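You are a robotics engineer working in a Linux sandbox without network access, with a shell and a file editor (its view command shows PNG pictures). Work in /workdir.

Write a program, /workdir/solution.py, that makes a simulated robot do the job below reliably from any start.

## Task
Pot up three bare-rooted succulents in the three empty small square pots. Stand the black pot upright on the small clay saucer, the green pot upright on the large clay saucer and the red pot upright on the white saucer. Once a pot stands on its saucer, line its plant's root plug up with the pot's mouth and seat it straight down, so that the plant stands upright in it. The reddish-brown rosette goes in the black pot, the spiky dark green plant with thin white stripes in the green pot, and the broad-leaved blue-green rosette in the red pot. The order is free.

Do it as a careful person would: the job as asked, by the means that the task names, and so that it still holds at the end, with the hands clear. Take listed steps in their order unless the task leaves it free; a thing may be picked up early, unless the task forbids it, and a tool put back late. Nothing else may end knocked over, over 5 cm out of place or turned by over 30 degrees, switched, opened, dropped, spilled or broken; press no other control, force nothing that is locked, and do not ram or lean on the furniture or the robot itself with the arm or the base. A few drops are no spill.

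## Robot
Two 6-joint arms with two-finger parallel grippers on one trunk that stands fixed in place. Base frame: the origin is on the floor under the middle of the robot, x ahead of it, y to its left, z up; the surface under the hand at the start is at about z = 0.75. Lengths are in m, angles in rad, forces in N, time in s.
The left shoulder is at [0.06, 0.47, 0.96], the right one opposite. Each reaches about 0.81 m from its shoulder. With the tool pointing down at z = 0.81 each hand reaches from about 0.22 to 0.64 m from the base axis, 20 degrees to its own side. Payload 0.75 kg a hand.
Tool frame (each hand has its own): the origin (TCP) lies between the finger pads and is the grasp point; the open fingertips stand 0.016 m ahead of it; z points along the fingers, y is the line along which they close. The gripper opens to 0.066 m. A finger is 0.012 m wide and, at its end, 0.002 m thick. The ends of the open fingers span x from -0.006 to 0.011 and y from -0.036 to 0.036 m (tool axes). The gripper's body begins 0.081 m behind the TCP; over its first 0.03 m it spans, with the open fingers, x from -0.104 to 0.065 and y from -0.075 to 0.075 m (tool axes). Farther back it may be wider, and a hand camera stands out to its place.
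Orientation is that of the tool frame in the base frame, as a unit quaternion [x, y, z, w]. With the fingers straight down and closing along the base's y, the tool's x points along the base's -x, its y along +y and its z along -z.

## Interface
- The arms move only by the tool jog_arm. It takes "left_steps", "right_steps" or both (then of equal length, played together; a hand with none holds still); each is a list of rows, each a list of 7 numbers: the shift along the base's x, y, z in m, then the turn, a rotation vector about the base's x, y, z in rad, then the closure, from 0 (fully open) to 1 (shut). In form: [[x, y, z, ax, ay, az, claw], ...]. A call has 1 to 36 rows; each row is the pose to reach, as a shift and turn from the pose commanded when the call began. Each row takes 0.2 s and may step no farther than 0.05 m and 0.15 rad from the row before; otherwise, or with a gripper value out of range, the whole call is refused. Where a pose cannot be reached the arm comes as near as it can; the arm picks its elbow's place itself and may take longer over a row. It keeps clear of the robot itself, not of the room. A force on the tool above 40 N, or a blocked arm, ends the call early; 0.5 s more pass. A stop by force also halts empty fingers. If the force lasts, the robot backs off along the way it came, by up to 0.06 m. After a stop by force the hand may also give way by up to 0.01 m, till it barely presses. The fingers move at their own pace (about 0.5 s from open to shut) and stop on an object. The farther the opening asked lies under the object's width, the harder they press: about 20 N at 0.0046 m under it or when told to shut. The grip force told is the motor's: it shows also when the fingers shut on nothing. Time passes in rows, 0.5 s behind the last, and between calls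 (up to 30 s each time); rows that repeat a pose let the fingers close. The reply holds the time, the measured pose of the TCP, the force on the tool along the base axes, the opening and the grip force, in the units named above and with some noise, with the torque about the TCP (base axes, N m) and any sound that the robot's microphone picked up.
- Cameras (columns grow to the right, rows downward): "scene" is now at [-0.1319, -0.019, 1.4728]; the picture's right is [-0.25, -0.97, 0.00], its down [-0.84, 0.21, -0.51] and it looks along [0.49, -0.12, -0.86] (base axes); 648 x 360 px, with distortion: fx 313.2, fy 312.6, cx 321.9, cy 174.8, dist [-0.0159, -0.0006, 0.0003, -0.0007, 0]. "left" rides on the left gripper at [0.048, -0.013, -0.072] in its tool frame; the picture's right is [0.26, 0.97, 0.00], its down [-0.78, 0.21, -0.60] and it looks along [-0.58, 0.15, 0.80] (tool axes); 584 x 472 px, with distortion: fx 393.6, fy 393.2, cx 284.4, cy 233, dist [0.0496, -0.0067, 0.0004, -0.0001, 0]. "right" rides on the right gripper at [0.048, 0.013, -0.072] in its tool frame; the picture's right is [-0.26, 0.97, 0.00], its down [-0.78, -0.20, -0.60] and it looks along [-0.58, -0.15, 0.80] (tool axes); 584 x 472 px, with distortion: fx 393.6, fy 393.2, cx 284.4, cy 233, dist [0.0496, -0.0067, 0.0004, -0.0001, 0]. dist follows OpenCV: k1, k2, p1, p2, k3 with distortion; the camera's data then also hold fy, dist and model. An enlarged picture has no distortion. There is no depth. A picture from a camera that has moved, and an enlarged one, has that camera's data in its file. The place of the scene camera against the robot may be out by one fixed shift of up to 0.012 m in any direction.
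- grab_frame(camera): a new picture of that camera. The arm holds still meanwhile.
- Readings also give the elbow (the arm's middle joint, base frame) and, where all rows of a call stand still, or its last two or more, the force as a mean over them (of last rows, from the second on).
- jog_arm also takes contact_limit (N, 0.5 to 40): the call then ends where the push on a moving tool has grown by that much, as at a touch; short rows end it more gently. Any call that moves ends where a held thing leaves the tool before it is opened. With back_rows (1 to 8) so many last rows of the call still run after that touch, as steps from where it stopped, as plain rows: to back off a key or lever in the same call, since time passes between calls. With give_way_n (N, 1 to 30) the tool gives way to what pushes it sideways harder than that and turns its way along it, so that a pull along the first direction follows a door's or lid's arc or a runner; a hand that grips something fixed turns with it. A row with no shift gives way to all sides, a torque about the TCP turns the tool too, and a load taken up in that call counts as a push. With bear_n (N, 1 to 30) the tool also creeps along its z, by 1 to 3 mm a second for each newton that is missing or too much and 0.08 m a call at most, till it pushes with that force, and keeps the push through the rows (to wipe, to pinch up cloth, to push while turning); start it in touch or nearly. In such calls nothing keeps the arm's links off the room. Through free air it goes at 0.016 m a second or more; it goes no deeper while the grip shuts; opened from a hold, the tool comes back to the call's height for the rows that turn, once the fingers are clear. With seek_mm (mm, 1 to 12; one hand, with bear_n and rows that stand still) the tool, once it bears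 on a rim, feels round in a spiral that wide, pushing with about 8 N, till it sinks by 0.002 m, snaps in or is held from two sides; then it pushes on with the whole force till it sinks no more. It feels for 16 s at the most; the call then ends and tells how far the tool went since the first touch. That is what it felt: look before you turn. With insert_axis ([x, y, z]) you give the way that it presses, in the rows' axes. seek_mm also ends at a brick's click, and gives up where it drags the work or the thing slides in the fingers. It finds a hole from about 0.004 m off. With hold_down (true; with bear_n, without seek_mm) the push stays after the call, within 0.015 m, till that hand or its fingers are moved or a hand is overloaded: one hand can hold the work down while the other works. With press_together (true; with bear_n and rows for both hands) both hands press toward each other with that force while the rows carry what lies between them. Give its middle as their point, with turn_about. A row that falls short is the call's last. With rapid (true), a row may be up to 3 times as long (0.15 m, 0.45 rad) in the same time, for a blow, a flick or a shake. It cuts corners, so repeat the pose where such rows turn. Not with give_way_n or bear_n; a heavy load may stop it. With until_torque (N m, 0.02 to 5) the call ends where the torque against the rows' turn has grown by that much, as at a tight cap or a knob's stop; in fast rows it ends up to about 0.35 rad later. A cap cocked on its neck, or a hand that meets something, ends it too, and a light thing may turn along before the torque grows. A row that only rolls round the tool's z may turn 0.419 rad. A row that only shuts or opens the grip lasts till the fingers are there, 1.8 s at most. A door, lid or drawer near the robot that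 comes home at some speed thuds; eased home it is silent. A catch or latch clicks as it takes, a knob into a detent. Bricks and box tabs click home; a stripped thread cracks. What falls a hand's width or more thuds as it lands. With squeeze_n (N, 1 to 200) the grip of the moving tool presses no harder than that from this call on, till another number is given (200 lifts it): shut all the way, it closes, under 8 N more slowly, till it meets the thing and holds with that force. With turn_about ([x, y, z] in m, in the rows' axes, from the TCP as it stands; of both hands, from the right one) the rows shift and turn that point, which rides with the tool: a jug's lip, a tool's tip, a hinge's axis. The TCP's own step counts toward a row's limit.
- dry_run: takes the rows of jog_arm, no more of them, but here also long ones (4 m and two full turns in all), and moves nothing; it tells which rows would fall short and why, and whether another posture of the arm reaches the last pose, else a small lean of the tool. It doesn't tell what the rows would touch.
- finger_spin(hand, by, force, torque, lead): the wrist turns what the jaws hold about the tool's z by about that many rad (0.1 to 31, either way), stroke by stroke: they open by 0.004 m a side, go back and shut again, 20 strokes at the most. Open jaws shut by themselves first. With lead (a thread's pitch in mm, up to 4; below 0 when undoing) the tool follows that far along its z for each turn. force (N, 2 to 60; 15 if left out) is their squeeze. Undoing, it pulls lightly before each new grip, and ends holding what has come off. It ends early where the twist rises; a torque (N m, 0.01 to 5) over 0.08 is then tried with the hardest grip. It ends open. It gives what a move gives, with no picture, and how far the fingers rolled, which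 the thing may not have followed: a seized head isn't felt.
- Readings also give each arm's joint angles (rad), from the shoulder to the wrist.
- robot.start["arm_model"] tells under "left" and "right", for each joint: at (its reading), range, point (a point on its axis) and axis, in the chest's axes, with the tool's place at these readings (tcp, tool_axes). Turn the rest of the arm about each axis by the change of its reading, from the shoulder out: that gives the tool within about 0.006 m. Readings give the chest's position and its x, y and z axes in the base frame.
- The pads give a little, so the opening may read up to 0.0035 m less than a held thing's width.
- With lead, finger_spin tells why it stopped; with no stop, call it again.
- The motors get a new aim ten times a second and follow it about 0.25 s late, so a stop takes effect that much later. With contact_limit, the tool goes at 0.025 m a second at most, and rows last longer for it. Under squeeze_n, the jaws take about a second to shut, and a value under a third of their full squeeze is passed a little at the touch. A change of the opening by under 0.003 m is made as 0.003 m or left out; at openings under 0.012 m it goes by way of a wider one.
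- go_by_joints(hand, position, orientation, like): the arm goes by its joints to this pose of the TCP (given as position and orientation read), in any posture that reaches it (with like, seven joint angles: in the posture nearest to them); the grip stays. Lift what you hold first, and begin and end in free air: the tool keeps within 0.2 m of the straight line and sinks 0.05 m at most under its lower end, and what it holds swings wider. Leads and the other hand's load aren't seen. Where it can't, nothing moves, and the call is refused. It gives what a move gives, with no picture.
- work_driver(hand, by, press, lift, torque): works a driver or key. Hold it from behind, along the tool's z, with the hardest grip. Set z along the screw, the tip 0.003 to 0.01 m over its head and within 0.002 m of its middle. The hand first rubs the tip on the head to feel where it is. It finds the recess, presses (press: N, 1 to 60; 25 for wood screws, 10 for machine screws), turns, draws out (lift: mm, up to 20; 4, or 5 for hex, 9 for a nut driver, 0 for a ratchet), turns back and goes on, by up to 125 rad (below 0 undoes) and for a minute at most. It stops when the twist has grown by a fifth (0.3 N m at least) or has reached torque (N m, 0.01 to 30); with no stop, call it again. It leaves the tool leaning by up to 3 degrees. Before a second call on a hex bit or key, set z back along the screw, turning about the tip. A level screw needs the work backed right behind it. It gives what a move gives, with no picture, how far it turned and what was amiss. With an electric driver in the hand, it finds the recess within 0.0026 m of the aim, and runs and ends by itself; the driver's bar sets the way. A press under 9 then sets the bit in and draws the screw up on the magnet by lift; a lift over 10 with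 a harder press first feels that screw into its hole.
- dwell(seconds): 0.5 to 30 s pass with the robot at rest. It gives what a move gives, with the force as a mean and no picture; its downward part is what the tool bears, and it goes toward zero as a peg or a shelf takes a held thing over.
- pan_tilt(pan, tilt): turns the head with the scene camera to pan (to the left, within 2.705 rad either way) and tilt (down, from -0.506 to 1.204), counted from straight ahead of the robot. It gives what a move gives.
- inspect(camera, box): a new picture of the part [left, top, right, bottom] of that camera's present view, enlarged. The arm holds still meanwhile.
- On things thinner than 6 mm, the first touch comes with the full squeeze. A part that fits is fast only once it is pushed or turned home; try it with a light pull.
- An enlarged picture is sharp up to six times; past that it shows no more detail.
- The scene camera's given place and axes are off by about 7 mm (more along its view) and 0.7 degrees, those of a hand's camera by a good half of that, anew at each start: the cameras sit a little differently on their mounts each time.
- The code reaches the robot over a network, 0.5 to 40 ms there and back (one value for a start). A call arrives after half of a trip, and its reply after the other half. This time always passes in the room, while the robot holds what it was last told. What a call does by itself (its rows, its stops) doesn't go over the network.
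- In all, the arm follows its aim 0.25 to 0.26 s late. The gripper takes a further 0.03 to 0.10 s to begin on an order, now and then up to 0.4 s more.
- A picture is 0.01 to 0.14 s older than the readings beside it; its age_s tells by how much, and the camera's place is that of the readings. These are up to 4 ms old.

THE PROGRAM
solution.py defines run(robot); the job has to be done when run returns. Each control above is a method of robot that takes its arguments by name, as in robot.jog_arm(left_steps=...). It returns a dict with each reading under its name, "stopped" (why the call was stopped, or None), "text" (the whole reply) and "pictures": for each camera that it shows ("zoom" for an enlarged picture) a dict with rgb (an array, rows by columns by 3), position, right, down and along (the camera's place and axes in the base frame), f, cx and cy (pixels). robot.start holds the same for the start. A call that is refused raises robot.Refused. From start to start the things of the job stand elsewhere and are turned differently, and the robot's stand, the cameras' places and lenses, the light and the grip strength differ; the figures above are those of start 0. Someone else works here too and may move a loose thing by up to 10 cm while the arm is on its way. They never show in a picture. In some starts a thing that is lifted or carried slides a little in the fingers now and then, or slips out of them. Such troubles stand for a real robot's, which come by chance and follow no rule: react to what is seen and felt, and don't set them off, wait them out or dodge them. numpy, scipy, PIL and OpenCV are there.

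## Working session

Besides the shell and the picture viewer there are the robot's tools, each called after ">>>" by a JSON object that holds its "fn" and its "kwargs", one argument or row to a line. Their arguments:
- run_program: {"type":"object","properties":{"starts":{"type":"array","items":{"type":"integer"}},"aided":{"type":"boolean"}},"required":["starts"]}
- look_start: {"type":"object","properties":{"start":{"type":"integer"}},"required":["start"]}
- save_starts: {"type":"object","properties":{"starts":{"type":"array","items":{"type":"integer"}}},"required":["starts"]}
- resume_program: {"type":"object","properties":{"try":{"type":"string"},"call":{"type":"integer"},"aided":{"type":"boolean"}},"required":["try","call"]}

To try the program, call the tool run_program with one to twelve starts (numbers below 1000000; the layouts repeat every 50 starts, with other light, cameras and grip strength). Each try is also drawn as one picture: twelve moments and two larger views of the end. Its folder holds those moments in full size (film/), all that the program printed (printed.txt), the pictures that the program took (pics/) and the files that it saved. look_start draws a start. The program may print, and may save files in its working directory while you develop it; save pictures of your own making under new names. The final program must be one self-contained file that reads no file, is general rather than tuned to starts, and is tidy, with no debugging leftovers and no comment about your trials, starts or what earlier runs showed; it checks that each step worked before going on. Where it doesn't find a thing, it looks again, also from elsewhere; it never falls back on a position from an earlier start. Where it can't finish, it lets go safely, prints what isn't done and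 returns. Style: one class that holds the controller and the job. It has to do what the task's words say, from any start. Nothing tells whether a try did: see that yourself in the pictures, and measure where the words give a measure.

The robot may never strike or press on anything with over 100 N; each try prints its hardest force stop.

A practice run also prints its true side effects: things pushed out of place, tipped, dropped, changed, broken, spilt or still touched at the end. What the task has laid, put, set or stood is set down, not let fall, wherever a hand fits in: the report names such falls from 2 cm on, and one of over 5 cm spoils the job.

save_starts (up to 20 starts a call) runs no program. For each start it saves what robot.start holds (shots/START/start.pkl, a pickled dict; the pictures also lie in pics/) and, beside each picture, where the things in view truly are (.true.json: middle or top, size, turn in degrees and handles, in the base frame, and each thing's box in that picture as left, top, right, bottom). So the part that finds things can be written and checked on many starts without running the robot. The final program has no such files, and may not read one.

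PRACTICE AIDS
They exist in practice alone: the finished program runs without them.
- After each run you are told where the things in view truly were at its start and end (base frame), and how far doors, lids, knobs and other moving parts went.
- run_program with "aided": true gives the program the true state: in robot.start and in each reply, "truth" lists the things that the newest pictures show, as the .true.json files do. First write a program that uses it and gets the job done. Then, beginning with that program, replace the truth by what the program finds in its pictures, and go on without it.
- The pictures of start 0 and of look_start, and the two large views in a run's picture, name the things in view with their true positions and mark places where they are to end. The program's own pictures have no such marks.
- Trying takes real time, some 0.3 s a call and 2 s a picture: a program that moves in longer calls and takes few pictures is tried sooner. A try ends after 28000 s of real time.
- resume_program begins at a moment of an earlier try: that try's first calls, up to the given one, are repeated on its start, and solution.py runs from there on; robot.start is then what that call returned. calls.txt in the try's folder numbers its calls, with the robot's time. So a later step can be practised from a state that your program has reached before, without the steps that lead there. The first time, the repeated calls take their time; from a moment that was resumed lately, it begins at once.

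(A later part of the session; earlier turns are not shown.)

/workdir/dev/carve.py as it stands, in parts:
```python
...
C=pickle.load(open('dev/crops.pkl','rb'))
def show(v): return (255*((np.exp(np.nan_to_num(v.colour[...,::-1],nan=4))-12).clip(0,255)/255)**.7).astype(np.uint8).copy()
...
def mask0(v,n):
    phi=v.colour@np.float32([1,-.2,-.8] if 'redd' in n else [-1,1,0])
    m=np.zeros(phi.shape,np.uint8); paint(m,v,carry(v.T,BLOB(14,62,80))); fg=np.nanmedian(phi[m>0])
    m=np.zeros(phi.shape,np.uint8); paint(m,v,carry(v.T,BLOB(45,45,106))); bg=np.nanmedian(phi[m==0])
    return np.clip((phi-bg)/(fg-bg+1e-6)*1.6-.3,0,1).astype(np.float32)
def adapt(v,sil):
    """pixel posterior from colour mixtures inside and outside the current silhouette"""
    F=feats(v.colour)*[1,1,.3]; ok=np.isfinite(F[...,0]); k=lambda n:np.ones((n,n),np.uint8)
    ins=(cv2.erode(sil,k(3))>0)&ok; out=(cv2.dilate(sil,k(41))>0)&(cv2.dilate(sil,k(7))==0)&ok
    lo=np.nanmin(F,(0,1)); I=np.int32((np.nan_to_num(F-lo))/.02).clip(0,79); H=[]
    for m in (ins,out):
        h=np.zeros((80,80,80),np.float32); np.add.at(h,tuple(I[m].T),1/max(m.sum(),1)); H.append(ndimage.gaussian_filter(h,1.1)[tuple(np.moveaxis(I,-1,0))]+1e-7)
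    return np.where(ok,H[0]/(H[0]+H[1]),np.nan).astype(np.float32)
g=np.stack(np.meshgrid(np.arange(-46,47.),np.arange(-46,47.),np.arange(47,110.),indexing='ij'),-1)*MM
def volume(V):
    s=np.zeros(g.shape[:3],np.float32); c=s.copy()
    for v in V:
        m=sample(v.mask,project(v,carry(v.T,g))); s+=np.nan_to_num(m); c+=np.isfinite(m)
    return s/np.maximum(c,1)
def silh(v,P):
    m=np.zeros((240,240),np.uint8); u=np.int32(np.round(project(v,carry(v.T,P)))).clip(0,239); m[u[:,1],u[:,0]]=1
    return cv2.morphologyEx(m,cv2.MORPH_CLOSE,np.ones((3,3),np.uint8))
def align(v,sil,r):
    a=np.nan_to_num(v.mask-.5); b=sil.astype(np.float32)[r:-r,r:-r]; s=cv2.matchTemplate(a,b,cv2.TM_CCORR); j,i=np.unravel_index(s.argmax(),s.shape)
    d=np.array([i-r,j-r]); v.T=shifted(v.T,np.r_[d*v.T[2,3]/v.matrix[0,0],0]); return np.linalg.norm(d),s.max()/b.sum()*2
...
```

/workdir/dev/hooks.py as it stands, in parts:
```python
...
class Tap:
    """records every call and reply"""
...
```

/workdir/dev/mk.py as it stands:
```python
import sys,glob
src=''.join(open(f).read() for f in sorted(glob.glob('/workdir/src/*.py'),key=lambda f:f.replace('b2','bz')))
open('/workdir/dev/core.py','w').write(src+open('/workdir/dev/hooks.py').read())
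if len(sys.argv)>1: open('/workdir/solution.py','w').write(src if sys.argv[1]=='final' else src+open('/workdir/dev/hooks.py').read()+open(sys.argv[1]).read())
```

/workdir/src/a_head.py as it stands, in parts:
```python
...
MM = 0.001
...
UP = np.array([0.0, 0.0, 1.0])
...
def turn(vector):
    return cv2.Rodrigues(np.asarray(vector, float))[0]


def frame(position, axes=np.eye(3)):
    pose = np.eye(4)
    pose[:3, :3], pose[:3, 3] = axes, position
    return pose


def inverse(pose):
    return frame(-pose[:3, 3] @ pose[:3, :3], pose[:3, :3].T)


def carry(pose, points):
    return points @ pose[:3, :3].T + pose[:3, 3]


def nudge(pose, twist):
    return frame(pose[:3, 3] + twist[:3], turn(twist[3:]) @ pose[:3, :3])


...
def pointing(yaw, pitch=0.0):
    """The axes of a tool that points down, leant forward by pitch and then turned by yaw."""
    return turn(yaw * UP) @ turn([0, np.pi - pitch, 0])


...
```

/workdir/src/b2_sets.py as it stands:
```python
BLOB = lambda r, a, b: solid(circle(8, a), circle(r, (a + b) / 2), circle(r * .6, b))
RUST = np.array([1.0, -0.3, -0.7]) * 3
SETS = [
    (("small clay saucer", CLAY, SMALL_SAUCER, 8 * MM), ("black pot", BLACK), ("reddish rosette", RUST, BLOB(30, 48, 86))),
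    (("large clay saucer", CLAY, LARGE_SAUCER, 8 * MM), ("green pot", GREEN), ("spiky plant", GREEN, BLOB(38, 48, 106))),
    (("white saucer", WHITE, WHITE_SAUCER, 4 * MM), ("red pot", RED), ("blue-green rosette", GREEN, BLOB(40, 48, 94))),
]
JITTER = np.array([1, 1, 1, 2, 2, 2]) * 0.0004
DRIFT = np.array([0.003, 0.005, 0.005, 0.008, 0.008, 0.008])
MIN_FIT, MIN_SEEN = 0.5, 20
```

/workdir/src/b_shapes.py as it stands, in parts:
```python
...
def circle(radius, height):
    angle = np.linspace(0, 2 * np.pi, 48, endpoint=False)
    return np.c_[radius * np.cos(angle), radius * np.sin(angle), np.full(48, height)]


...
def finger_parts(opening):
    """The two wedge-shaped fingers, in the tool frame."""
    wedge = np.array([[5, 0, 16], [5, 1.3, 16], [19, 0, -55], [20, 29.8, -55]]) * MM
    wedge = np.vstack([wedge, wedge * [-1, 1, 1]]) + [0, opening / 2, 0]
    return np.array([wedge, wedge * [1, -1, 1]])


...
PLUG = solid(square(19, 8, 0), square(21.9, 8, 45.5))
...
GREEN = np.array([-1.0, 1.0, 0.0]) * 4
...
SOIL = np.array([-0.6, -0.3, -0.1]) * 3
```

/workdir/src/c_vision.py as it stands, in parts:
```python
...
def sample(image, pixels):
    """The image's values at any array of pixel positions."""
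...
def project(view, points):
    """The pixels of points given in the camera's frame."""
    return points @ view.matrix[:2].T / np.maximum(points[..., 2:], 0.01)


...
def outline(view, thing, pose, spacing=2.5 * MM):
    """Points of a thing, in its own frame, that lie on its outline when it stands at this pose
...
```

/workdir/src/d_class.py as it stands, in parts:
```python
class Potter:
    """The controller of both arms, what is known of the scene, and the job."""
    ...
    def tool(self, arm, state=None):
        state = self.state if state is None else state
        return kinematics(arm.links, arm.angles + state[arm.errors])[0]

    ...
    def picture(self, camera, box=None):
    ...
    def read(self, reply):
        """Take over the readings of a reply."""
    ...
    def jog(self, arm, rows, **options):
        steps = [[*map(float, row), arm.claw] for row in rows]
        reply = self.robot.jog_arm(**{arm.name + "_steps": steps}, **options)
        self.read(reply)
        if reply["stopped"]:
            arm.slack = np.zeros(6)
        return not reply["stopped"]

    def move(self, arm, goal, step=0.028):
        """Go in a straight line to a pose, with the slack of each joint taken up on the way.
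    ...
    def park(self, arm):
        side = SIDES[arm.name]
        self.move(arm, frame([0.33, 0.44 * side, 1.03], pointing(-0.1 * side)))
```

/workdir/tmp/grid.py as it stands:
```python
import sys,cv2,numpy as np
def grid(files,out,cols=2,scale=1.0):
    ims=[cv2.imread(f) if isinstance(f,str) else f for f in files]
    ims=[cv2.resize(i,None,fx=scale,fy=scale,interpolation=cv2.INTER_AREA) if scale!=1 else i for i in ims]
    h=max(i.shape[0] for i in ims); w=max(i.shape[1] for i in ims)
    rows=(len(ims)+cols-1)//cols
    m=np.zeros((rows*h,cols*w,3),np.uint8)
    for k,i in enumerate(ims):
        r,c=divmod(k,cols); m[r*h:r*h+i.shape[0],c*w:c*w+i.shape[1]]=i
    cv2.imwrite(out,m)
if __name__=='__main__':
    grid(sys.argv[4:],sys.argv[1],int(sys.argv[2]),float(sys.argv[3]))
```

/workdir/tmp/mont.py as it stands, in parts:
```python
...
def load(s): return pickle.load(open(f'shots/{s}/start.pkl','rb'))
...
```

View /workdir/tmp/g.png

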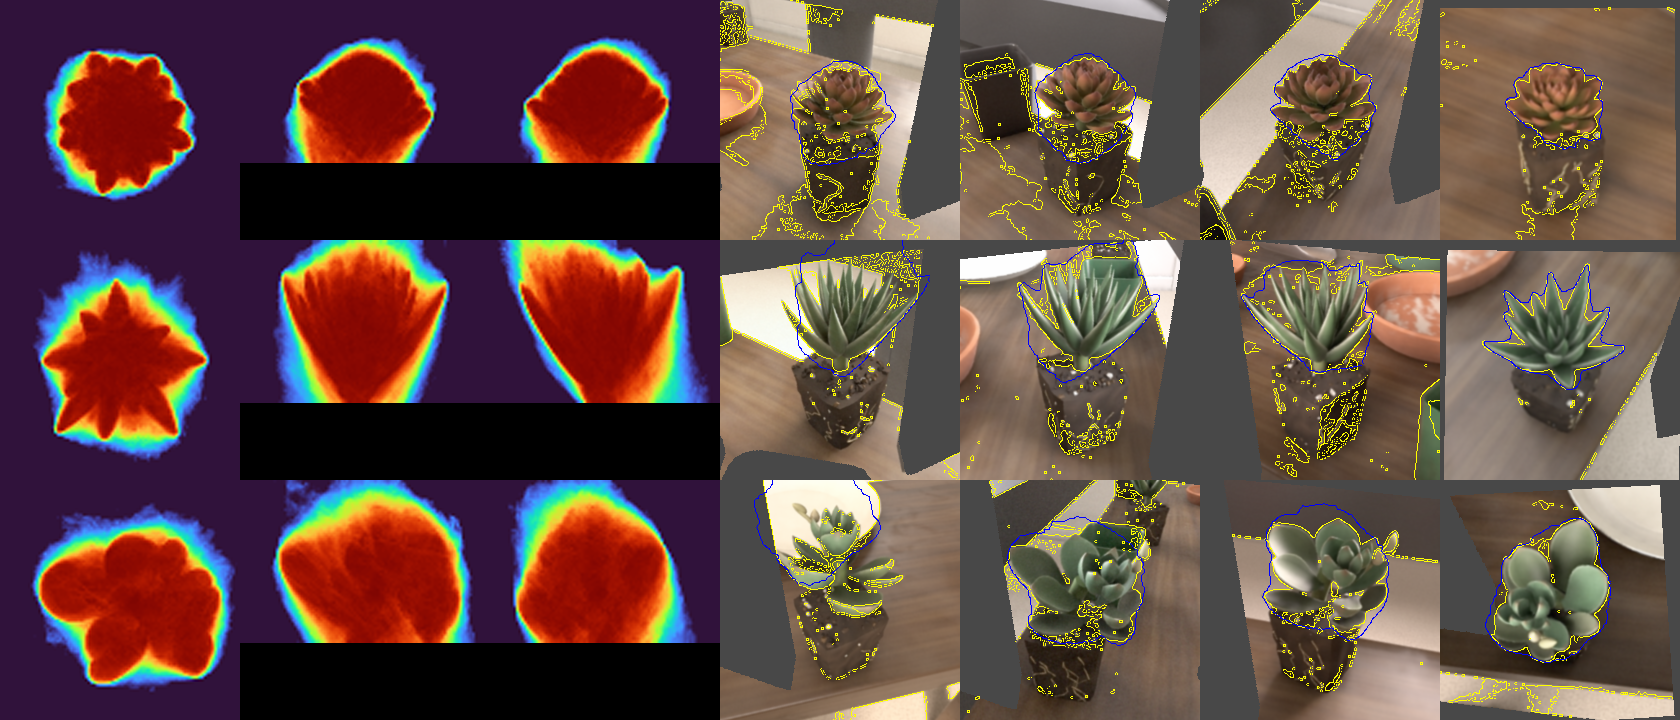

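```bash
cd /workdir; cat > dev/leaffit.py <<'E'
import os,sys; os.environ['OMP_NUM_THREADS']='1'; os.environ['OPENBLAS_NUM_THREADS']='1'; sys.path[:0]=['dev','tmp']
from carve import *
cv2.setNumThreads(1)
PROF={'reddish rosette':(.75,1,.8),'spiky plant':(1,.85,.5),'blue-green rosette':(.75,1,.92)}
TS={'reddish rosette':(.25,.55,.8),'spiky plant':(.15,.45,.75),'blue-green rosette':(.25,.55,.82)}
def leaves(Q,n):
    Q=np.atleast_2d(Q); base,tip=Q[:,:3],Q[:,3:6]; d=tip-base; d=d/np.linalg.norm(d,axis=1)[:,None]
    s=np.cross(UP,d); s/=np.linalg.norm(s,axis=1)[:,None]+1e-9; u=np.cross(d,s); r=np.radians(Q[:,8:9]); s,u=s*np.cos(r)+u*np.sin(r),u*np.cos(r)-s*np.sin(r)
    a=np.arange(6)*np.pi/3; out=[base[:,None],tip[:,None]]
    for t,w in zip(TS[n],PROF[n]):
        c=base+(tip-base)*t-u*Q[:,9:10]*4*t*(1-t); out.append(c[:,None]+w*(np.cos(a)[:,None]*(s*Q[:,6:7])[:,None]+np.sin(a)[:,None]*(u*Q[:,7:8])[:,None]))
    return np.concatenate(out,1)*MM
DIRS=np.float32([[np.cos(a),np.sin(a)] for a in np.arange(24)*2*np.pi/24]).T
def sil(v,parts):
    m=np.zeros((480,480),np.uint8)
    if len(parts):
        for u in project(v,carry(v.T,parts)): cv2.fillConvexPoly(m,cv2.convexHull(np.int32(((u+.5)*2-.5)*16)),255,shift=4)
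    return cv2.resize(m,(240,240),interpolation=cv2.INTER_AREA).astype(np.float32)/255
def gains(V,G,parts):
    M=np.float32([v.matrix@v.T[:3] for v in V]); h=np.einsum('vij,cpj->cvpi',M,np.float32(np.concatenate([parts,np.ones((*parts.shape[:2],1))],-1))); u=(h[...,:2]/h[...,2:]).clip(1,238)
    poly=np.take_along_axis(u,np.argmax(u@DIRS,2)[...,None],2); e=np.roll(poly,-1,2)-poly; t=np.float32((np.arange(4)+.5)/4)[:,None]
    P=poly[...,None,:]+e[...,None,:]*t; P[...,1]+=(np.arange(len(V))*240)[None,:,None,None]
    return (sample(G,P).mean(-1)*e[...,1]).sum((1,2))/len(V)
SD=np.array([2,2,2,1.5,1.5,1.5,.8,.5,10,1.])
def prior(Q,n):
    far=np.linalg.norm(Q[:,:2],axis=1); pen=.004*np.abs(Q[:,8])**2*(1 if 'blue' not in n else .1)*.5+.05*Q[:,9]**2+2*np.maximum(0,Q[:,7]-4)**2
    if 'blue' not in n: pen=pen+np.maximum(0,far-5)**2*.5+2*np.maximum(0,Q[:,6]-6.5)**2
    return pen*.3
def clipq(Q): Q[:,6:8]=Q[:,6:8].clip(.8,16); Q[:,2]=Q[:,2].clip(47,100); Q[:,9]=Q[:,9].clip(-3,6); return Q
def optimise(V,G,q,n,rng,iters,scale=1.):
    mean=q.copy(); Cv=np.diag((SD*scale)**2); best=(-1e9,q)
    for it in range(iters):
        Q=clipq(np.vstack([mean,rng.multivariate_normal(mean,Cv,39)])); s=gains(V,G,leaves(Q,n))-prior(Q,n); k=np.argsort(-s)[:10]
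        if s[k[0]]>best[0]: best=(s[k[0]],Q[k[0]].copy())
        d=Q[k]-mean; Cv=.7*Cv+.3*d.T@d/10; mean=Q[k].mean(0)
    return best
def gmap(V,cover): return np.vstack([np.cumsum(g,1)-g/2 for g in [np.nan_to_num(2*v.mask-1.1)*(1-c)-.012 for v,c in zip(V,cover)]]).astype(np.float32)
def refit_view(v,parts):
    best=None; M=np.nan_to_num(2*v.mask-1)
    def sc(x): w=SimpleNamespace(matrix=v.matrix,T=nudge(v.T0,np.r_[x[:3]*MM,v.T0[:3,2]*x[3]*.017])); return (sil(w,parts)*M).sum()-3*np.sum((x/[v.sd*1e3+.3,v.sd*1e3+.3,1.5,1])**2),w.T
    x=v.x.copy(); b,T=sc(x)
    for st in (1,.5,.25):
        for j in range(4):
            for sg in (1,-1):
                while True:
                    y=x.copy(); y[j]+=sg*st*(1 if j<2 else 2); s,T2=sc(y)
                    if s<=b: break
                    b,x,T=s,y,T2
    v.x,v.T=x,T
if __name__=='__main__':
    n=list(C)[int(sys.argv[1])]; rng=np.random.default_rng(0); V=[v for v in C[n] if v.sd<.0026]
    for v in V: v.mask=mask0(v,n); v.T0=v.T.copy(); v.x=np.zeros(4)
    for it in range(3):
        vol=volume(V); P=g[vol>np.percentile(vol[vol>.5],100-100*16000/np.sum(vol>.5))]
        for v in V:
            v.T=v.T0.copy(); align(v,silh(v,P),int(3+v.sd*1e3*3.5)); v.x[:2]=(v.T-v.T0)[:2,3]*1e3
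            if it: v.mask=.5*mask0(v,n)+.5*adapt(v,silh(v,P))
    vol=volume(V); Q=np.zeros((0,10)); NMAX={'r':24,'s':18,'b':16}[n[0]]
    for rnd in range(8):
        while len(Q)<min(NMAX,(rnd+1)*NMAX//4):
            cover=[sil(v,leaves(Q,n)) if len(Q) else np.zeros((240,240),np.float32) for v in V]; G=gmap(V,cover)
            P=g[vol>np.percentile(vol[vol>.5],100-100*22000/np.sum(vol>.5))]*1e3; tips=P[rng.choice(len(P),600)]; tips=tips[np.linalg.norm(tips-[0,0,52],axis=1)>12]
            cand=np.c_[np.tile([0,0,53.],(len(tips),1)),tips,np.tile([4.5,2,0,1.],(len(tips),1))]
            if 'blue' in n: cand[:,:3]=[0,0,53]+(tips-[0,0,53])*rng.uniform(.1,.6,(len(tips),1)); cand[:,6]=7
            s=np.concatenate([gains(V,G,leaves(c,n)) for c in np.array_split(cand,10)])
            Q=np.vstack([Q,max((optimise(V,G,cand[k],n,rng,20) for k in np.argsort(-s)[:3]),key=lambda b:b[0])[1]])
        sc=[]
        for k in range(len(Q)):
            rest=leaves(np.delete(Q,k,0),n); b,Q[k]=optimise(V,gmap(V,[sil(v,rest) for v in V]),Q[k],n,rng,25,1 if rnd<6 else .4); sc.append(b)
        parts=leaves(Q,n); iou=[]
        for v in V:
            refit_view(v,parts); S=sil(v,parts); near=cv2.dilate(S,np.ones((15,15),np.uint8))>.5
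            if rnd>=1: v.mask=.35*mask0(v,n)+.65*adapt(v,np.uint8(S>.5))
            iou.append(np.nansum(np.minimum(S,v.mask))/np.nansum(np.maximum(S,v.mask)*near))
        print(n,rnd,len(Q),len(V),'iou',np.round(np.percentile(iou,[10,50,90]),3)*100,np.sort(sc).round(0)[:8],flush=True)
        if rnd in (2,4): V=[v for v,i in zip(V,iou) if i>np.percentile(iou,10)]
        if 3<=rnd<6: Q=np.delete(Q,np.argsort(sc)[:2],0)
        pickle.dump((Q,V),open(f'dev/leaf{sys.argv[1]}.pkl','wb'))
E
(python3 dev/leaffit.py 0 > tmp/l0.txt 2>&1 &  python3 dev/leaffit.py 1 > tmp/l1.txt 2>&1; python3 dev/leaffit.py 2 > tmp/l2.txt 2>&1; wait); cat tmp/l?.txt
```

```text
reddish rosette 0 6 47 iou [70.7 79.5 84.5] [ 78. 111. 164. 166. 315. 738.]
reddish rosette 1 12 47 iou [73.5 80.5 85.9] [ 52.  74.  84.  91. 103. 111. 117. 121.]
reddish rosette 2 18 47 iou [74.1 81.9 87.8] [57. 63. 70. 73. 86. 89. 95. 99.]
reddish rosette 3 24 42 iou [76.6 84.3 89.8] [56. 79. 80. 80. 85. 86. 86. 86.]
reddish rosette 4 24 42 iou [76.4 83.3 89.5] [38. 49. 76. 76. 83. 83. 89. 90.]
reddish rosette 5 24 37 iou [75.3 85.1 89.9] [ 54.  66.  67.  74.  75.  86.  87. 102.]
reddish rosette 6 24 37 iou [75.4 84.6 89.9] [65. 69. 75. 80. 83. 85. 89. 98.]
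reddish rosette 7 24 37 iou [75.5 84.6 89.9] [ 67.  71.  72.  74.  84.  93.  93. 103.]
spiky plant 0 4 85 iou [65.4 70.2 73.6] [101. 154. 337. 691.]
spiky plant 1 9 85 iou [69.1 73.4 77.3] [ 56.  63.  94. 110. 126. 137. 210. 399.]
spiky plant 2 13 85 iou [69.6 74.2 78.1] [ 61.  77.  88.  89.  92. 102. 103. 115.]
spiky plant 3 18 76 iou [71.7 75.4 78.6] [ 68.  75.  79.  84.  94.  95.  96. 104.]
spiky plant 4 18 76 iou [71.  74.7 78.6] [ 32.  74.  75.  79.  89.  98. 102. 104.]
spiky plant 5 18 68 iou [72.4 75.5 78.6] [ 81.  81.  92.  93.  97.  99. 107. 110.]
spiky plant 6 18 68 iou [72.3 75.7 78.4] [ 48.  80.  95.  95. 108. 119. 123. 128.]
spiky plant 7 18 68 iou [72.2 75.6 78.8] [ 54.  83.  99. 104. 107. 112. 115. 121.]
blue-green rosette 0 4 80 iou [71.4 76.7 80.8] [ 395.  582.  828. 1366.]
blue-green rosette 1 8 80 iou [76.  81.9 84.8] [  4.  21.  53. 151. 474. 636. 897. 953.]
blue-green rosette 2 12 80 iou [77.  83.3 86.6] [  3.   4.   7.  13.  28.  34.  57. 165.]
blue-green rosette 3 16 72 iou [78.7 84.4 86.8] [ 1.  1.  2.  3.  5.  5. 22. 43.]
blue-green rosette 4 16 72 iou [79.4 84.6 87.9] [ 0.  3.  3.  5.  7.  9. 24. 49.]
blue-green rosette 5 16 64 iou [80.2 84.8 88.3] [ 0.  1.  1.  6.  7. 12. 26. 38.]
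blue-green rosette 6 16 64 iou [80.1 84.7 88.5] [ 0.  1.  2.  4.  7. 14. 25. 38.]
blue-green rosette 7 16 64 iou [80.1 84.7 88.4] [ 1.  1.  3.  3.  7. 14. 23. 37.]
```

```bash
cd /workdir; cat > tmp/t7.py <<'E'
import sys; sys.path[:0]=['dev','tmp']
from leaffit import *
ims=[]
for i,n in enumerate(C):
    Q,V=pickle.load(open(f'dev/leaf{i}.pkl','rb')); parts=leaves(Q,n); print(n,parts.min((0,1))*1e3,parts.max((0,1))*1e3, np.mean([v.x for v in V],0))
    im=np.full((360,360,3),255,np.uint8)
    for p in parts[np.argsort(parts[...,2].max(1))]: cv2.polylines(im,[cv2.convexHull(np.int32(p[:,:2]*[4000,-4000]+180))],True,(0,120,0),1,cv2.LINE_AA)
    cv2.polylines(im,[np.int32(PLUG[0,16:,:2]*4000+180)],True,(0,0,200)); ims.append(im)
    for v in V[1::len(V)//3][:3]:
        im=cv2.resize(show(v),None,fx=1.5,fy=1.5,interpolation=cv2.INTER_CUBIC)
        pts,inw,_=outline(v,SimpleNamespace(layers=[(GREEN,parts),(SOIL,PLUG)],hidden_below=-1),v.T,1.5*MM)
        for u in project(v,carry(v.T,pts)): cv2.circle(im,tuple(np.int32(((u+.5)*1.5-.5)*16)),12,(255,255,0),-1,cv2.LINE_AA,4)
        ims.append(im)
grid(ims,'tmp/g.png',4,1)
E
python3 tmp/t7.py
```

```text
reddish rosette [-25.  -29.1  47. ] [28.9 25.4 94.7] [-0.1 -0.4  0.7 -0.2]
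spiky plant [-30.  -31.9  47. ] [ 30.   20.1 111.2] [ 0.6  0.1 -0.5  0.2]
blue-green rosette [-32.  -27.3  47.6] [33.7 24.7 96.4] [ 0.  -0.1 -0.5 -0.3]
```

View /workdir/tmp/g.png

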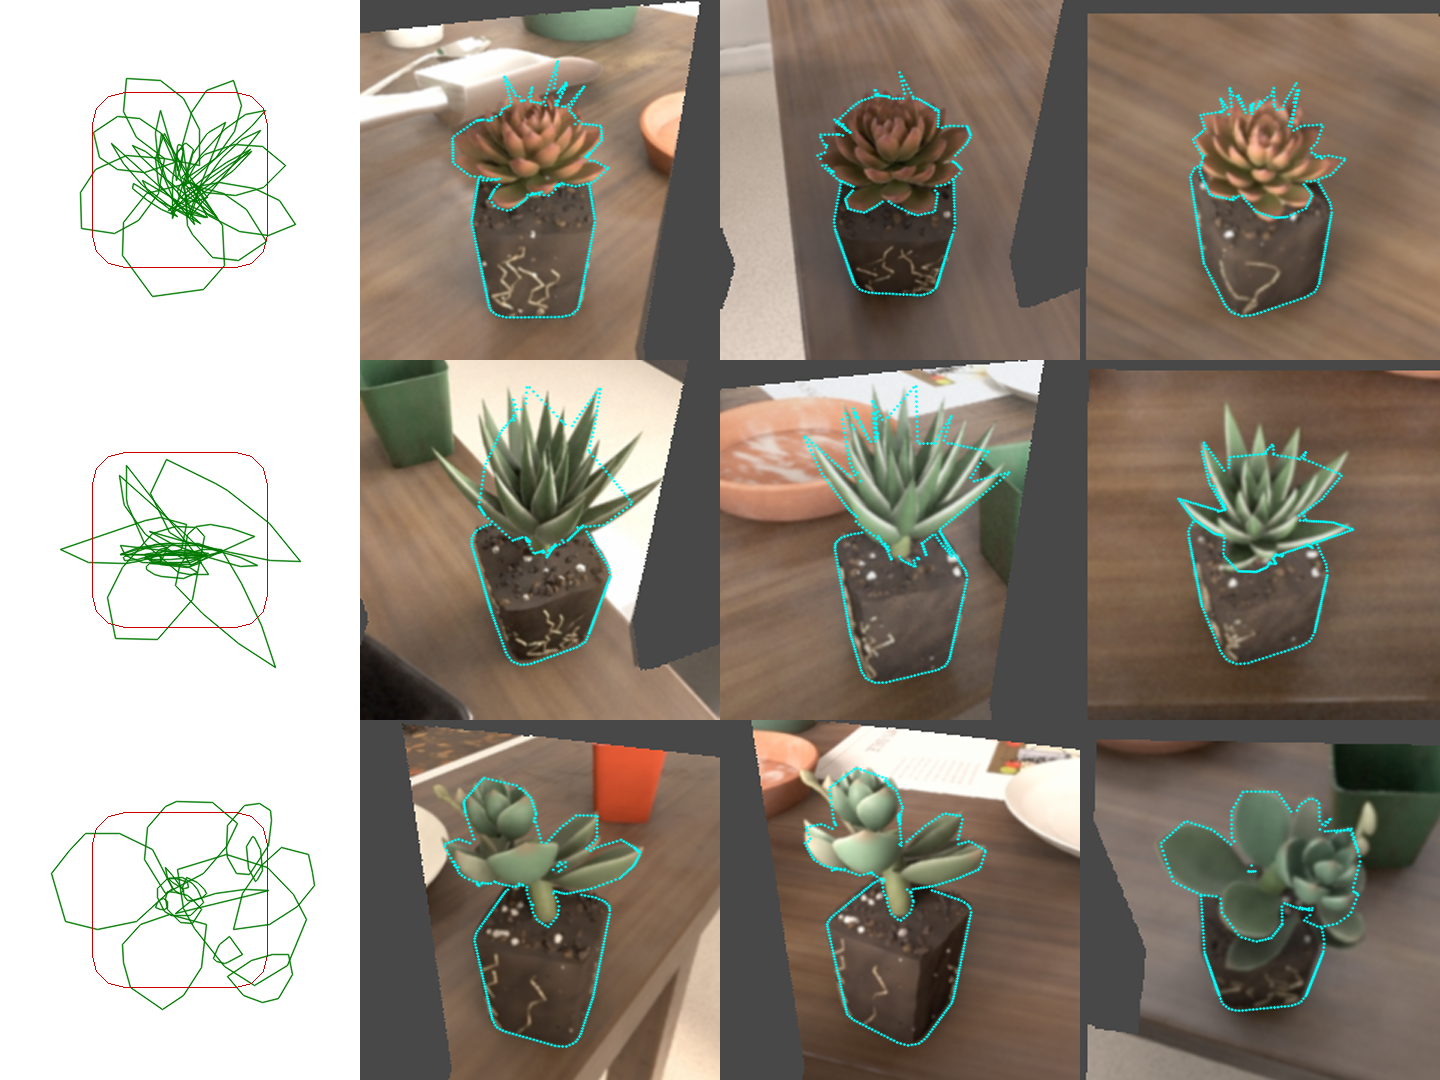

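```bash
cd /workdir; python3 - <<'E'
s=open('dev/leaffit.py').read()
a=s.index("    poly=np.take_along_axis"); b=s.index("SD=np.array")
s=s[:a]+'''    poly=np.take_along_axis(u,np.argmax(u@DIRS,2)[...,None],2); nx=np.roll(poly,-1,2); lo,hi=poly[...,1].min(-1,keepdims=True),poly[...,1].max(-1,keepdims=True); K=20
    y=lo+(hi-lo)*np.float32((np.arange(K)+RNG.uniform(.2,.8,(len(V),1)))/K); X=[]
    dy=(nx-poly)[...,1]; sl=(nx-poly)[...,0]/np.where(np.abs(dy)<1e-4,1,dy); x=poly[...,None,:,0]+(y[...,None]-poly[...,None,:,1])*sl[...,None,:]
    xr=np.where(dy[...,None,:]>1e-4,x,1e3).min(-1).clip(1,238); xl=np.where(dy[...,None,:]<-1e-4,x,-1e3).max(-1).clip(1,238); y=y+np.float32(np.arange(len(V))*240)[:,None]
    return ((sample(G,np.stack([xr,y],-1))-sample(G,np.stack([xl,y],-1))).mean(-1)*(hi-lo)[...,0]).mean(1)
class RNG:
    cache={}
    @staticmethod
    def uniform(a,b,sh): return RNG.cache.setdefault(sh,np.random.default_rng(1).uniform(a,b,sh))
'''+s[b:]
s=s.replace("def clipq(Q): Q[:,6:8]=Q[:,6:8].clip(.8,16);","def clipq(Q): Q[:,6]=Q[:,6].clip(1.5,WMAX); Q[:,7]=Q[:,7].clip(1,TMAX); Q[:,5]=Q[:,5].clip(47,ZMAX); Q[:,8]=Q[:,8].clip(-RMAX,RMAX);")
s=s.replace("    for v in V: v.mask=mask0(v,n); v.T0","    WMAX,TMAX,ZMAX,RMAX={'r':(6.5,3,86,15),'s':(5,3,106,15),'b':(15,9,94,80)}[n[0]]\n    for v in V: v.mask=mask0(v,n); v.T0")
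s=s.replace("{'r':24,'s':18,'b':16}","{'r':32,'s':20,'b':16}").replace("V=[v for v in C[n] if v.sd<.0026]","V=[v for v in C[n] if v.sd<.0035]").replace("22000/np","34000/np").replace("np.argsort(-s)[:3]","np.argsort(-s)[:2]")
s=s.replace(".35*mask0(v,n)+.65*adapt",".5*mask0(v,n)+.5*adapt")
open('dev/leaffit.py','w').write(s)
E
(python3 dev/leaffit.py 0 > tmp/l0.txt 2>&1 &  python3 dev/leaffit.py 1 > tmp/l1.txt 2>&1 & python3 dev/leaffit.py 2 > tmp/l2.txt 2>&1; wait); tail -qn 3 tmp/l?.txt; python3 tmp/t7.py
```

```text
reddish rosette 5 32 40 iou [83.5 87.6 92.7] [-0. -0. -0. -0. -0. -0. -0. -0.]
reddish rosette 6 32 40 iou [83.6 87.7 92.8] [-0. -0. -0. -0. -0. -0. -0. -0.]
reddish rosette 7 32 40 iou [83.7 87.7 92.7] [-0. -0. -0. -0. -0. -0. -0. -0.]
spiky plant 5 20 68 iou [83.3 89.9 92.1] [12. 15. 20. 22. 33. 39. 40. 50.]
spiky plant 6 20 68 iou [83.4 89.9 92. ] [ 1. 21. 23. 26. 30. 35. 36. 39.]
spiky plant 7 20 68 iou [83.5 90.  92. ] [ 2. 22. 24. 30. 36. 36. 36. 39.]
blue-green rosette 5 16 65 iou [82.3 87.5 90. ] [ -0.  -0.   5.  12.  13.  22.  36. 156.]
blue-green rosette 6 16 65 iou [82.5 87.5 90.1] [ -0.   1.   8.  15.  16.  24.  39. 181.]
blue-green rosette 7 16 65 iou [82.6 87.9 90.3] [ -0.   1.   7.  13.  14.  24.  39. 191.]
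reddish rosette [-24.9 -30.5  53. ] [29.2 26.8 87.4] [-0.1 -0.3 -0.1 -0.1]
spiky plant [-29.8 -33.4  48.1] [ 34.   28.9 106. ] [0.4 0.6 2.5 0.2]
blue-green rosette [-32.2 -32.1  47. ] [34.3 25.4 93.3] [ 0.1 -0.3 -0.6  0.1]
```

View /workdir/tmp/g.png

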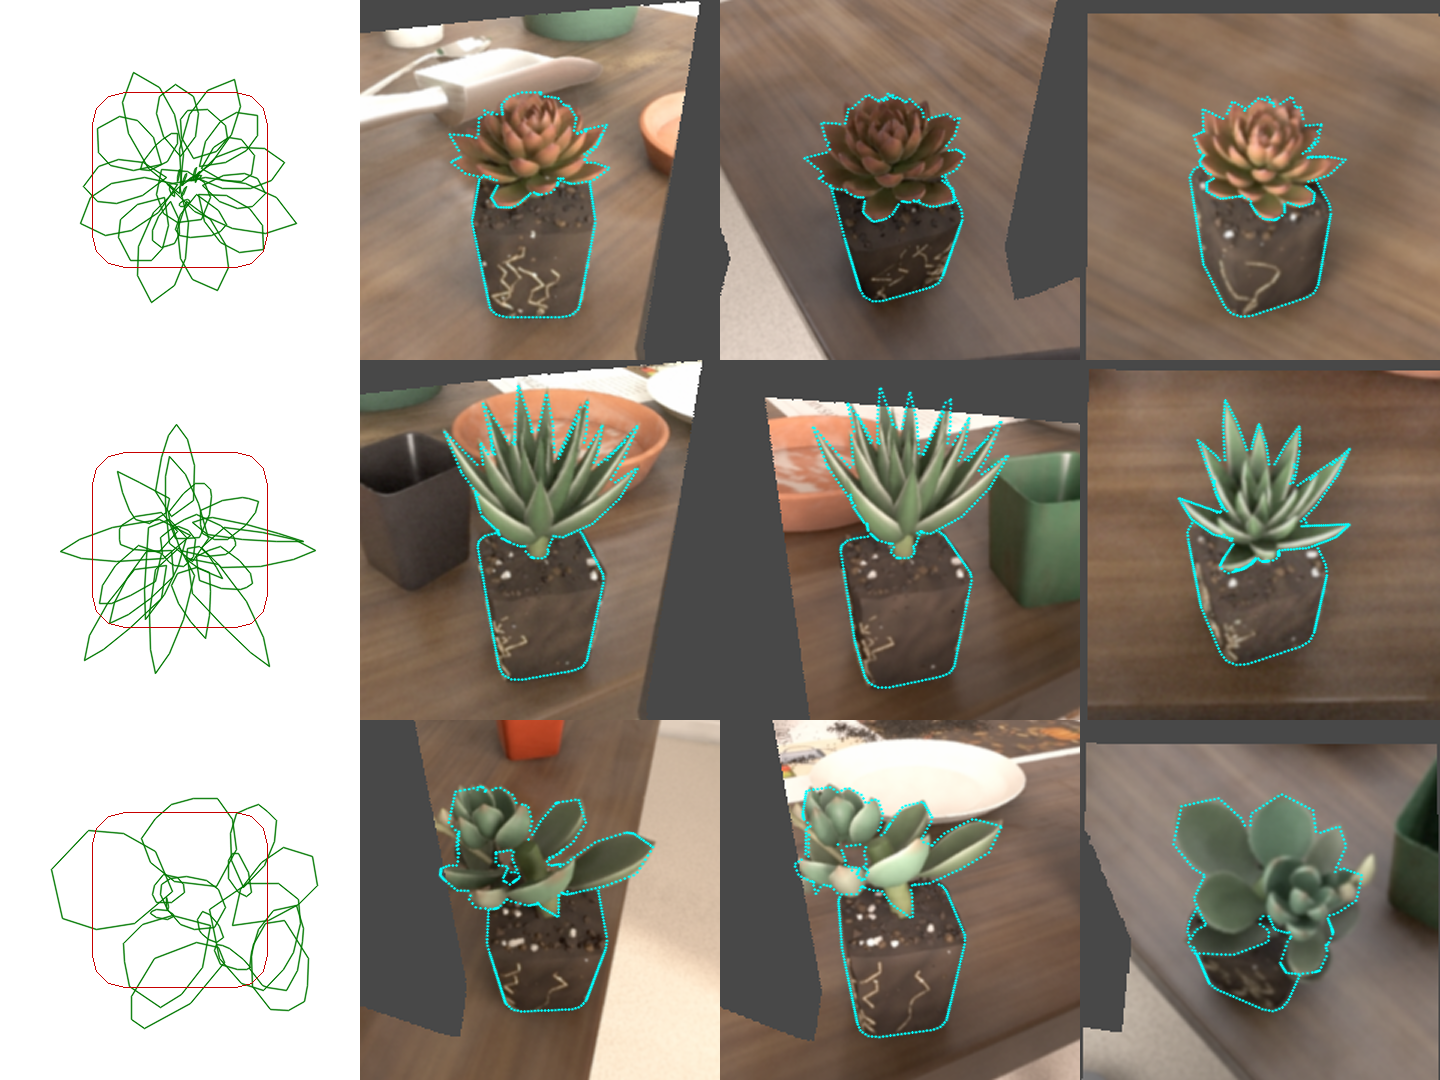

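```bash
cd /workdir; cat > dev/x2.py <<'E'
def run(robot):
    robot = Tap(robot); p = Potter(robot)
    for arm in p.arms.values(): p.park(arm)
    p.read(robot.pan_tilt(pan=0.0, tilt=0.75)); v = p.picture('scene'); arm = p.arms['right']; ims = []
    arm.claw = 1/3
    for yaw, pitch in ((0., .75), (1.3, .3), (-1.3, .0)):
        p.move(arm, frame([.36, -.15, 1.08], pointing(yaw, pitch))); p.jog(arm, [[0]*6]*3)
        u = project(v, carry(inverse(v.pose) @ p.tool(arm), np.array([0, 0, -.04])))
        w = p.picture('scene', [u[0]-100, u[1]-55, u[0]+100, u[1]+56]); im = np.uint8(255*((np.exp(np.nan_to_num(w.colour[..., ::-1], nan=3))-12).clip(0, 255)/255)**.55).copy()
        for part in project(w, carry(inverse(w.pose) @ p.tool(arm), finger_parts(arm.opening))): cv2.polylines(im, [cv2.convexHull(np.int32(part))], True, (0, 255, 255))
        ims.append(cv2.resize(im, (972, 540), interpolation=cv2.INTER_CUBIC)[:, 200:780])
    cv2.imwrite('fingers.png', np.hstack(ims)); print(arm.opening, [list(c[2])[:4] for c in robot.calls if c[0] in ('inspect', 'grab_frame')])
E
python3 dev/mk.py dev/x2.py
```

```text
(no output)
```

>>> {"fn": "run_program", "kwargs": {
  "starts": [3]
}}

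```text
start 3: the program ran to its end; ended at 39 s after 16 calls; force stops 0; side effects: none; picture: runs/013_start3/film.png
truly, at the start (base frame, m): red houseleek nursery pot middle [0.344, 0.185, 0.779], turned 22.0 degrees; pot saucer top [0.445, 0.278, 0.758], turned 5.0 degrees; zebra haworthia nursery pot middle [0.394, -0.206, 0.779], turned 105.0 degrees; clay saucer top [0.474, -0.06, 0.758], turned 175.0 degrees; blue echeveria nursery pot middle [0.322, -0.401, 0.779], turned -15.0 degrees; saucer top [0.481, -0.386, 0.754], turned 96.0 degrees; red houseleek middle [0.312, 0.316, 0.793], turned 85.0 degrees; pot spare top [0.344, 0.185, 0.753], turned 22.0 degrees; zebra haworthia middle [0.305, 0.013, 0.803], turned -176.0 degrees; pot spare top [0.394, -0.206, 0.753], turned 105.0 degrees; blue echeveria middle [0.304, -0.179, 0.797], turned -67.0 degrees; pot red top [0.322, -0.401, 0.753], turned -15.0 degrees; clay saucer middle [0.474, -0.06, 0.764], turned 175.0 degrees; white saucer middle [0.481, -0.386, 0.761], turned 96.0 degrees; plant saucer middle [0.445, 0.278, 0.76], turned 5.0 degrees; metal scoop middle [0.595, 0.25, 0.771], turned 82.0 degrees
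truly, at the end (base frame, m): red houseleek nursery pot middle [0.344, 0.185, 0.779], turned 22.0 degrees; pot saucer top [0.445, 0.278, 0.758], turned 5.0 degrees; zebra haworthia nursery pot middle [0.394, -0.206, 0.779], turned 105.0 degrees; clay saucer top [0.474, -0.06, 0.758], turned 175.0 degrees; blue echeveria nursery pot middle [0.322, -0.401, 0.779], turned -15.0 degrees; saucer top [0.481, -0.386, 0.754], turned 96.0 degrees; red houseleek middle [0.312, 0.316, 0.793], turned 85.0 degrees; pot spare top [0.344, 0.185, 0.753], turned 22.0 degrees; zebra haworthia middle [0.305, 0.013, 0.803], turned -176.0 degrees; pot spare top [0.394, -0.206, 0.753], turned 105.0 degrees; blue echeveria middle [0.304, -0.179, 0.797], turned -67.0 degrees; pot red top [0.322, -0.401, 0.753], turned -15.0 degrees; clay saucer middle [0.474, -0.06, 0.764], turned 175.0 degrees; plant saucer middle [0.445, 0.278, 0.76], turned 5.0 degrees; watering jug middle [0.635, 0.535, 0.822], turned 110.0 degrees; white saucer middle [0.481, -0.386, 0.761], turned 96.0 degrees
0.044 [['stopped', 'text', 'taken', 'pictures'], ['stopped', 'text', '3.20 times; it has an f, cx and cy of its own', 'pictures'], ['stopped', 'text', '3.20 times; it has an f, cx and cy of its own', 'pictures'], ['stopped', 'text', '3.21 times; it has an f, cx and cy of its own', 'pictures']]
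```

View /workdir/runs/013_start3/fingers.png

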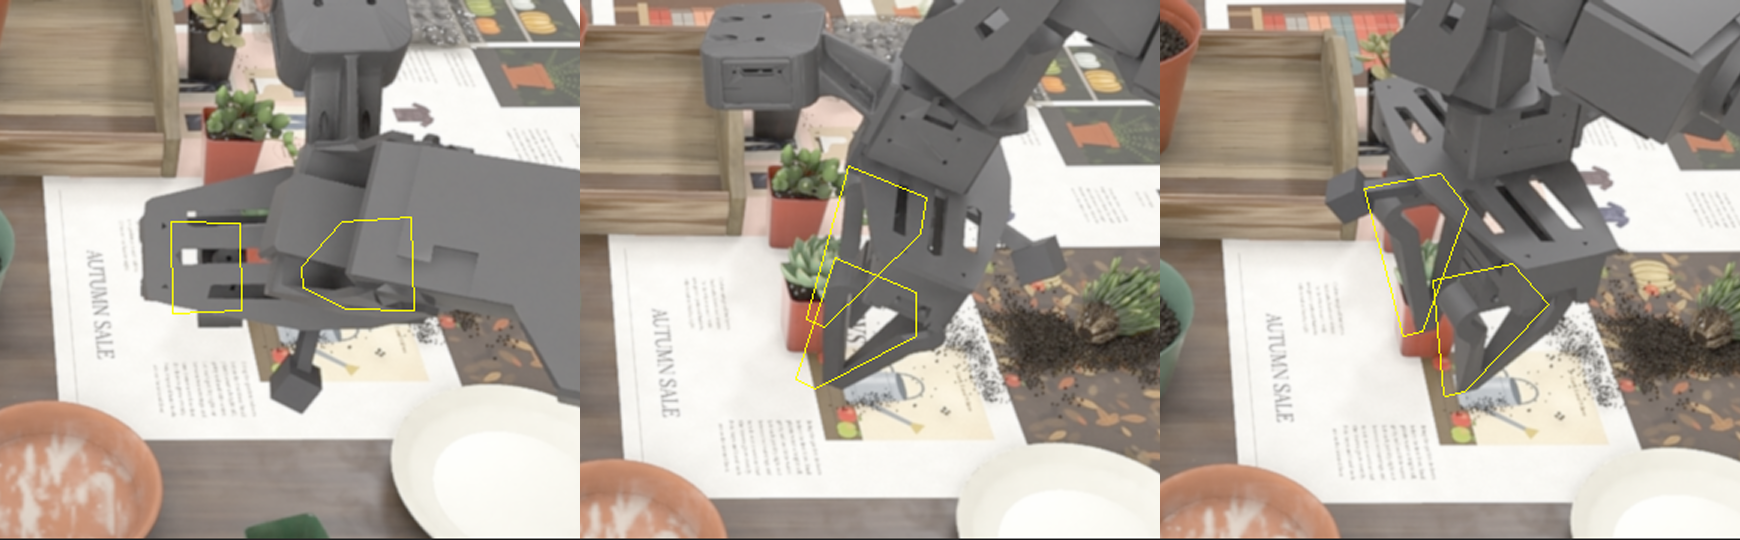

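```bash
cd /workdir; cat > dev/prune.py <<'E'
import sys; sys.path[:0]=['dev','tmp']
import leaffit as lf
from leaffit import *
out={}
for i,n in enumerate(C):
    Q,V=pickle.load(open(f'dev/leaf{i}.pkl','rb')); rng=np.random.default_rng(1)
    lf.WMAX,lf.TMAX,lf.ZMAX,lf.RMAX={'r':(7,4,86,15),'s':(5,3,106,15),'b':(15,9,94,80)}[n[0]]
    def score(k): return gains(V,gmap(V,[sil(v,leaves(np.delete(Q,k,0),n)) for v in V]),leaves(Q[k],n))[0]
    while True:
        s=[score(k) for k in range(len(Q))]
        if min(s)>6: break
        Q=np.delete(Q,np.argmin(s),0)
    if i==2: Q=np.vstack([Q,[0,0,56,22,-4,80,6,6,0,0]])
    for k in list(range(len(Q)))[::-1]:
        b,Q[k]=optimise(V,gmap(V,[sil(v,leaves(np.delete(Q,k,0),n)) for v in V]),Q[k],n,rng,20,.4)
    print(n,len(Q),np.sort([score(k) for k in range(len(Q))]).round(0)); out[n]=(Q,V)
pickle.dump(out,open('dev/leaves.pkl','wb'))
E
python3 dev/prune.py; cat > dev/table.py <<'E'
import pickle,numpy as np
L=pickle.load(open('dev/leaves.pkl','rb')); s='''def leaves(profile, table):
    """A convex part for each leaf.  A leaf has a base, a tip, half its width and thickness, its
    roll in degrees and its sag; the profile gives its girth at three places along it."""
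    parts, angle = [], np.arange(6)[:, None] * np.pi / 3
    for leaf in np.array(table.split(), float).reshape(-1, 10):
        base, tip, (width, thickness, roll, sag) = leaf[:3], leaf[3:6], leaf[6:]
        along = (tip - base) / np.linalg.norm(tip - base)
        across = turn(along * np.radians(roll)) @ np.cross(UP, along) / np.hypot(*along[:2])
        face = np.cross(along, across)
        ring = np.cos(angle) * across * width + np.sin(angle) * face * thickness
        parts.append(np.vstack([base, tip] + [
            base + (tip - base) * at - face * sag * 4 * at * (1 - at) + ring * girth
            for at, girth in profile]))
    return np.array(parts) * MM


'''
P={'reddish rosette':('HOUSELEEK','[(0.25, 0.75), (0.55, 1), (0.8, 0.8)]'),'spiky plant':('HAWORTHIA','[(0.15, 1), (0.45, 0.85), (0.75, 0.5)]'),'blue-green rosette':('ECHEVERIA','[(0.25, 0.75), (0.55, 1), (0.82, 0.92)]')}
for n,(Q,V) in L.items():
    Q=Q[np.argsort(Q[:,5])]; s+=f'{P[n][0]} = leaves({P[n][1]}, """\n'
    for q in Q: s+='    '+' '.join(f'{x+0:5.1f}' if j!=8 else f'{int(round(x)):4d}' for j,x in enumerate(np.round(q,1))).replace('-0.0',' 0.0')+'\n'
    s+='""")\n'
open('src/b1_leaves.py','w').write(s+'\n')
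E
python3 dev/table.py; python3 - <<'E'
s=open('/workdir/src/b2_sets.py').read()
s=s.replace('BLOB(30, 48, 86)','HOUSELEEK').replace('BLOB(38, 48, 106)','HAWORTHIA').replace('BLOB(40, 48, 94)','ECHEVERIA')
open('/workdir/src/b2_sets.py','w').write(s)
s=open('/workdir/dev/mk.py').read().replace("f.replace('b2','bz')","f.replace('b2','bz').replace('b1','by')"); open('/workdir/dev/mk.py','w').write(s)
E
python3 dev/mk.py; sed -n '17,80p' src/b1_leaves.py
```

```text
reddish rosette 18 [ 11.  11.  13.  18.  20.  37.  52.  62.  75.  99. 101. 150. 159. 161. 168. 191. 198. 222.]
spiky plant 19 [ 22.  25.  31.  37.  42.  42.  45.  51.  79. 107. 112. 150. 152. 154. 181. 191. 222. 243. 260.]
blue-green rosette 14 [  -2.    6.   15.   27.   47.  171.  195.  198.  231.  244.  300.  390.  729. 1139.]
HOUSELEEK = leaves([(0.25, 0.75), (0.55, 1), (0.8, 0.8)], """
     -2.8  -0.5  62.0  29.0 -10.9  64.2   5.9   3.4   -4   3.4
      1.0  -5.1  59.8   9.3 -27.6  67.7   6.0   3.7   -6   0.5
     -0.5  -1.9  60.8  13.7  24.9  68.0   5.9   3.7    2   2.9
      3.0   0.4  59.9  26.1   4.4  68.9   5.2   3.3    8   1.4
      0.5  -0.6  61.7  -7.1 -30.6  69.0   6.2   3.5   -7   3.0
     -0.7  -2.3  61.6 -11.6  26.8  70.2   6.3   3.1    7   3.4
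     -0.4  -0.9  61.0 -24.9 -10.9  71.0   6.3   3.5    0   1.9
      3.9  -4.3  61.6  20.8 -17.1  72.9   5.9   3.7    1   0.9
     -0.3   6.0  60.5  -1.2  23.8  73.1   5.4   2.3   -3   1.5
     -3.9  -4.6  66.0 -12.2 -20.1  73.2   6.7   2.8  -14   2.5
     -4.2   4.6  64.1 -20.7  12.6  73.9   6.8   3.2   -7   1.2
      4.6   3.2  60.8  19.3  16.2  74.9   5.0   3.0    0   1.1
      5.5  -1.8  67.6  21.5  -3.1  76.2   4.5   2.0   -8   2.0
     -4.0   1.0  61.2 -24.0  -1.7  76.6   5.8   3.0  -14   0.9
      3.7   5.3  72.4   6.8  17.5  78.1   7.0   1.1  -15   1.8
      5.3   2.8  72.7  18.5   6.3  79.7   5.9   1.8    0   2.6
     -5.0   3.9  86.0   4.7 -10.3  83.0   6.9   1.2    6  -1.3
      4.1  -3.9  78.6   4.6 -13.6  84.1   6.5   2.4    9   5.3
""")
HAWORTHIA = leaves([(0.15, 1), (0.45, 0.85), (0.75, 0.5)], """
      0.8   3.0  49.1  -0.5  -5.2  61.2   4.5   3.0  -10   4.2
     -2.3  -3.0  58.2 -17.9 -21.1  76.2   4.7   1.6   -3   2.4
      3.4  -5.5  55.7  -2.4  20.9  80.1   5.0   2.1   -8   3.2
      2.5   4.0  59.4  31.0  -0.4  92.0   2.5   2.9  -11   0.8
     -2.7   5.2  98.0  -8.6 -19.8  94.0   5.0   2.9    8   6.0
     -3.4  -6.4  66.6 -23.8 -30.1  94.8   5.0   2.6  -10   5.0
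      1.7  -4.1  61.2  22.3 -31.6  98.2   5.0   3.0   14   4.2
     -0.2  -1.8  59.0  -6.1 -33.4  99.0   5.0   2.6    1   4.2
      5.6  -1.8  58.9  34.2  -2.6  99.1   5.0   2.8   -2   2.7
      2.2  -7.7  65.5   6.3 -24.5 101.1   5.0   3.0    6  -1.1
      1.9   1.4  57.8 -29.6  -3.1 102.0   5.0   3.0   -1   5.4
     -6.0   7.2  66.9 -15.6  17.1 103.0   5.0   3.0  -13  -2.5
      4.1  -4.0  70.1  18.1 -11.0 103.1   4.9   2.6   -6   3.0
     -0.6   2.1  67.7 -15.1   0.7 103.5   4.9   1.1   -9   4.6
     -5.1  -3.5  66.8 -20.4 -16.1 103.7   4.9   2.3  -15   2.9
      5.8   2.1  69.7  19.6   9.6 103.8   5.0   2.9   15   2.3
     -2.1   5.9  69.6  -1.0  28.9 104.6   5.0   2.5  -13   4.1
     -0.8   4.6  65.1  13.8  -1.6 105.9   4.5   2.5  -13   3.8
     -1.2   0.5  71.1   6.1  14.1 105.9   5.0   2.9  -12   3.5
""")
ECHEVERIA = leaves([(0.25, 0.75), (0.55, 1), (0.82, 0.92)], """
     -6.4 -14.3  62.9   2.9 -25.9  60.9  14.5   2.0  -12  -0.6
     18.5 -22.3  60.3  31.8 -14.5  66.3  12.8   5.0  -33  -2.9
     -4.4   6.4  68.2  -1.9  -0.7  67.6   4.2   1.1  -23  -0.1
     13.1  -6.1  64.6  33.2  10.8  78.6   6.8   3.5    5   2.7
     -4.9   4.1  47.0   8.2  -3.6  80.5   6.4   5.2    0   1.3
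      7.5  -6.2  64.9 -12.7 -21.6  81.5  10.2   4.2  -11   1.3
     14.5   0.6  64.8  20.0  24.0  82.2   5.7   3.6    3   2.4
     10.1 -16.1  87.9  15.1 -14.2  84.3   6.0   1.0  -47  -0.6
     -1.9   2.0  60.8 -32.2   7.6  84.6  12.5   5.5   -9  -1.9
     11.0  -9.5  82.6   4.3  -4.8  85.7   5.4   1.0   61  -0.1
     -1.7   5.5  59.1  16.5  -2.8  86.2   1.5   2.8  -19  -1.4
      9.1   3.8  63.4  -2.2  24.0  88.1  11.5   4.8   -2   0.1
     31.8   0.4  57.6  22.2 -20.8  89.9   7.1   4.4  -34   2.2
      7.4  -2.8  76.6  28.6 -13.0  92.0  13.6   5.8   12   1.8
""")
```

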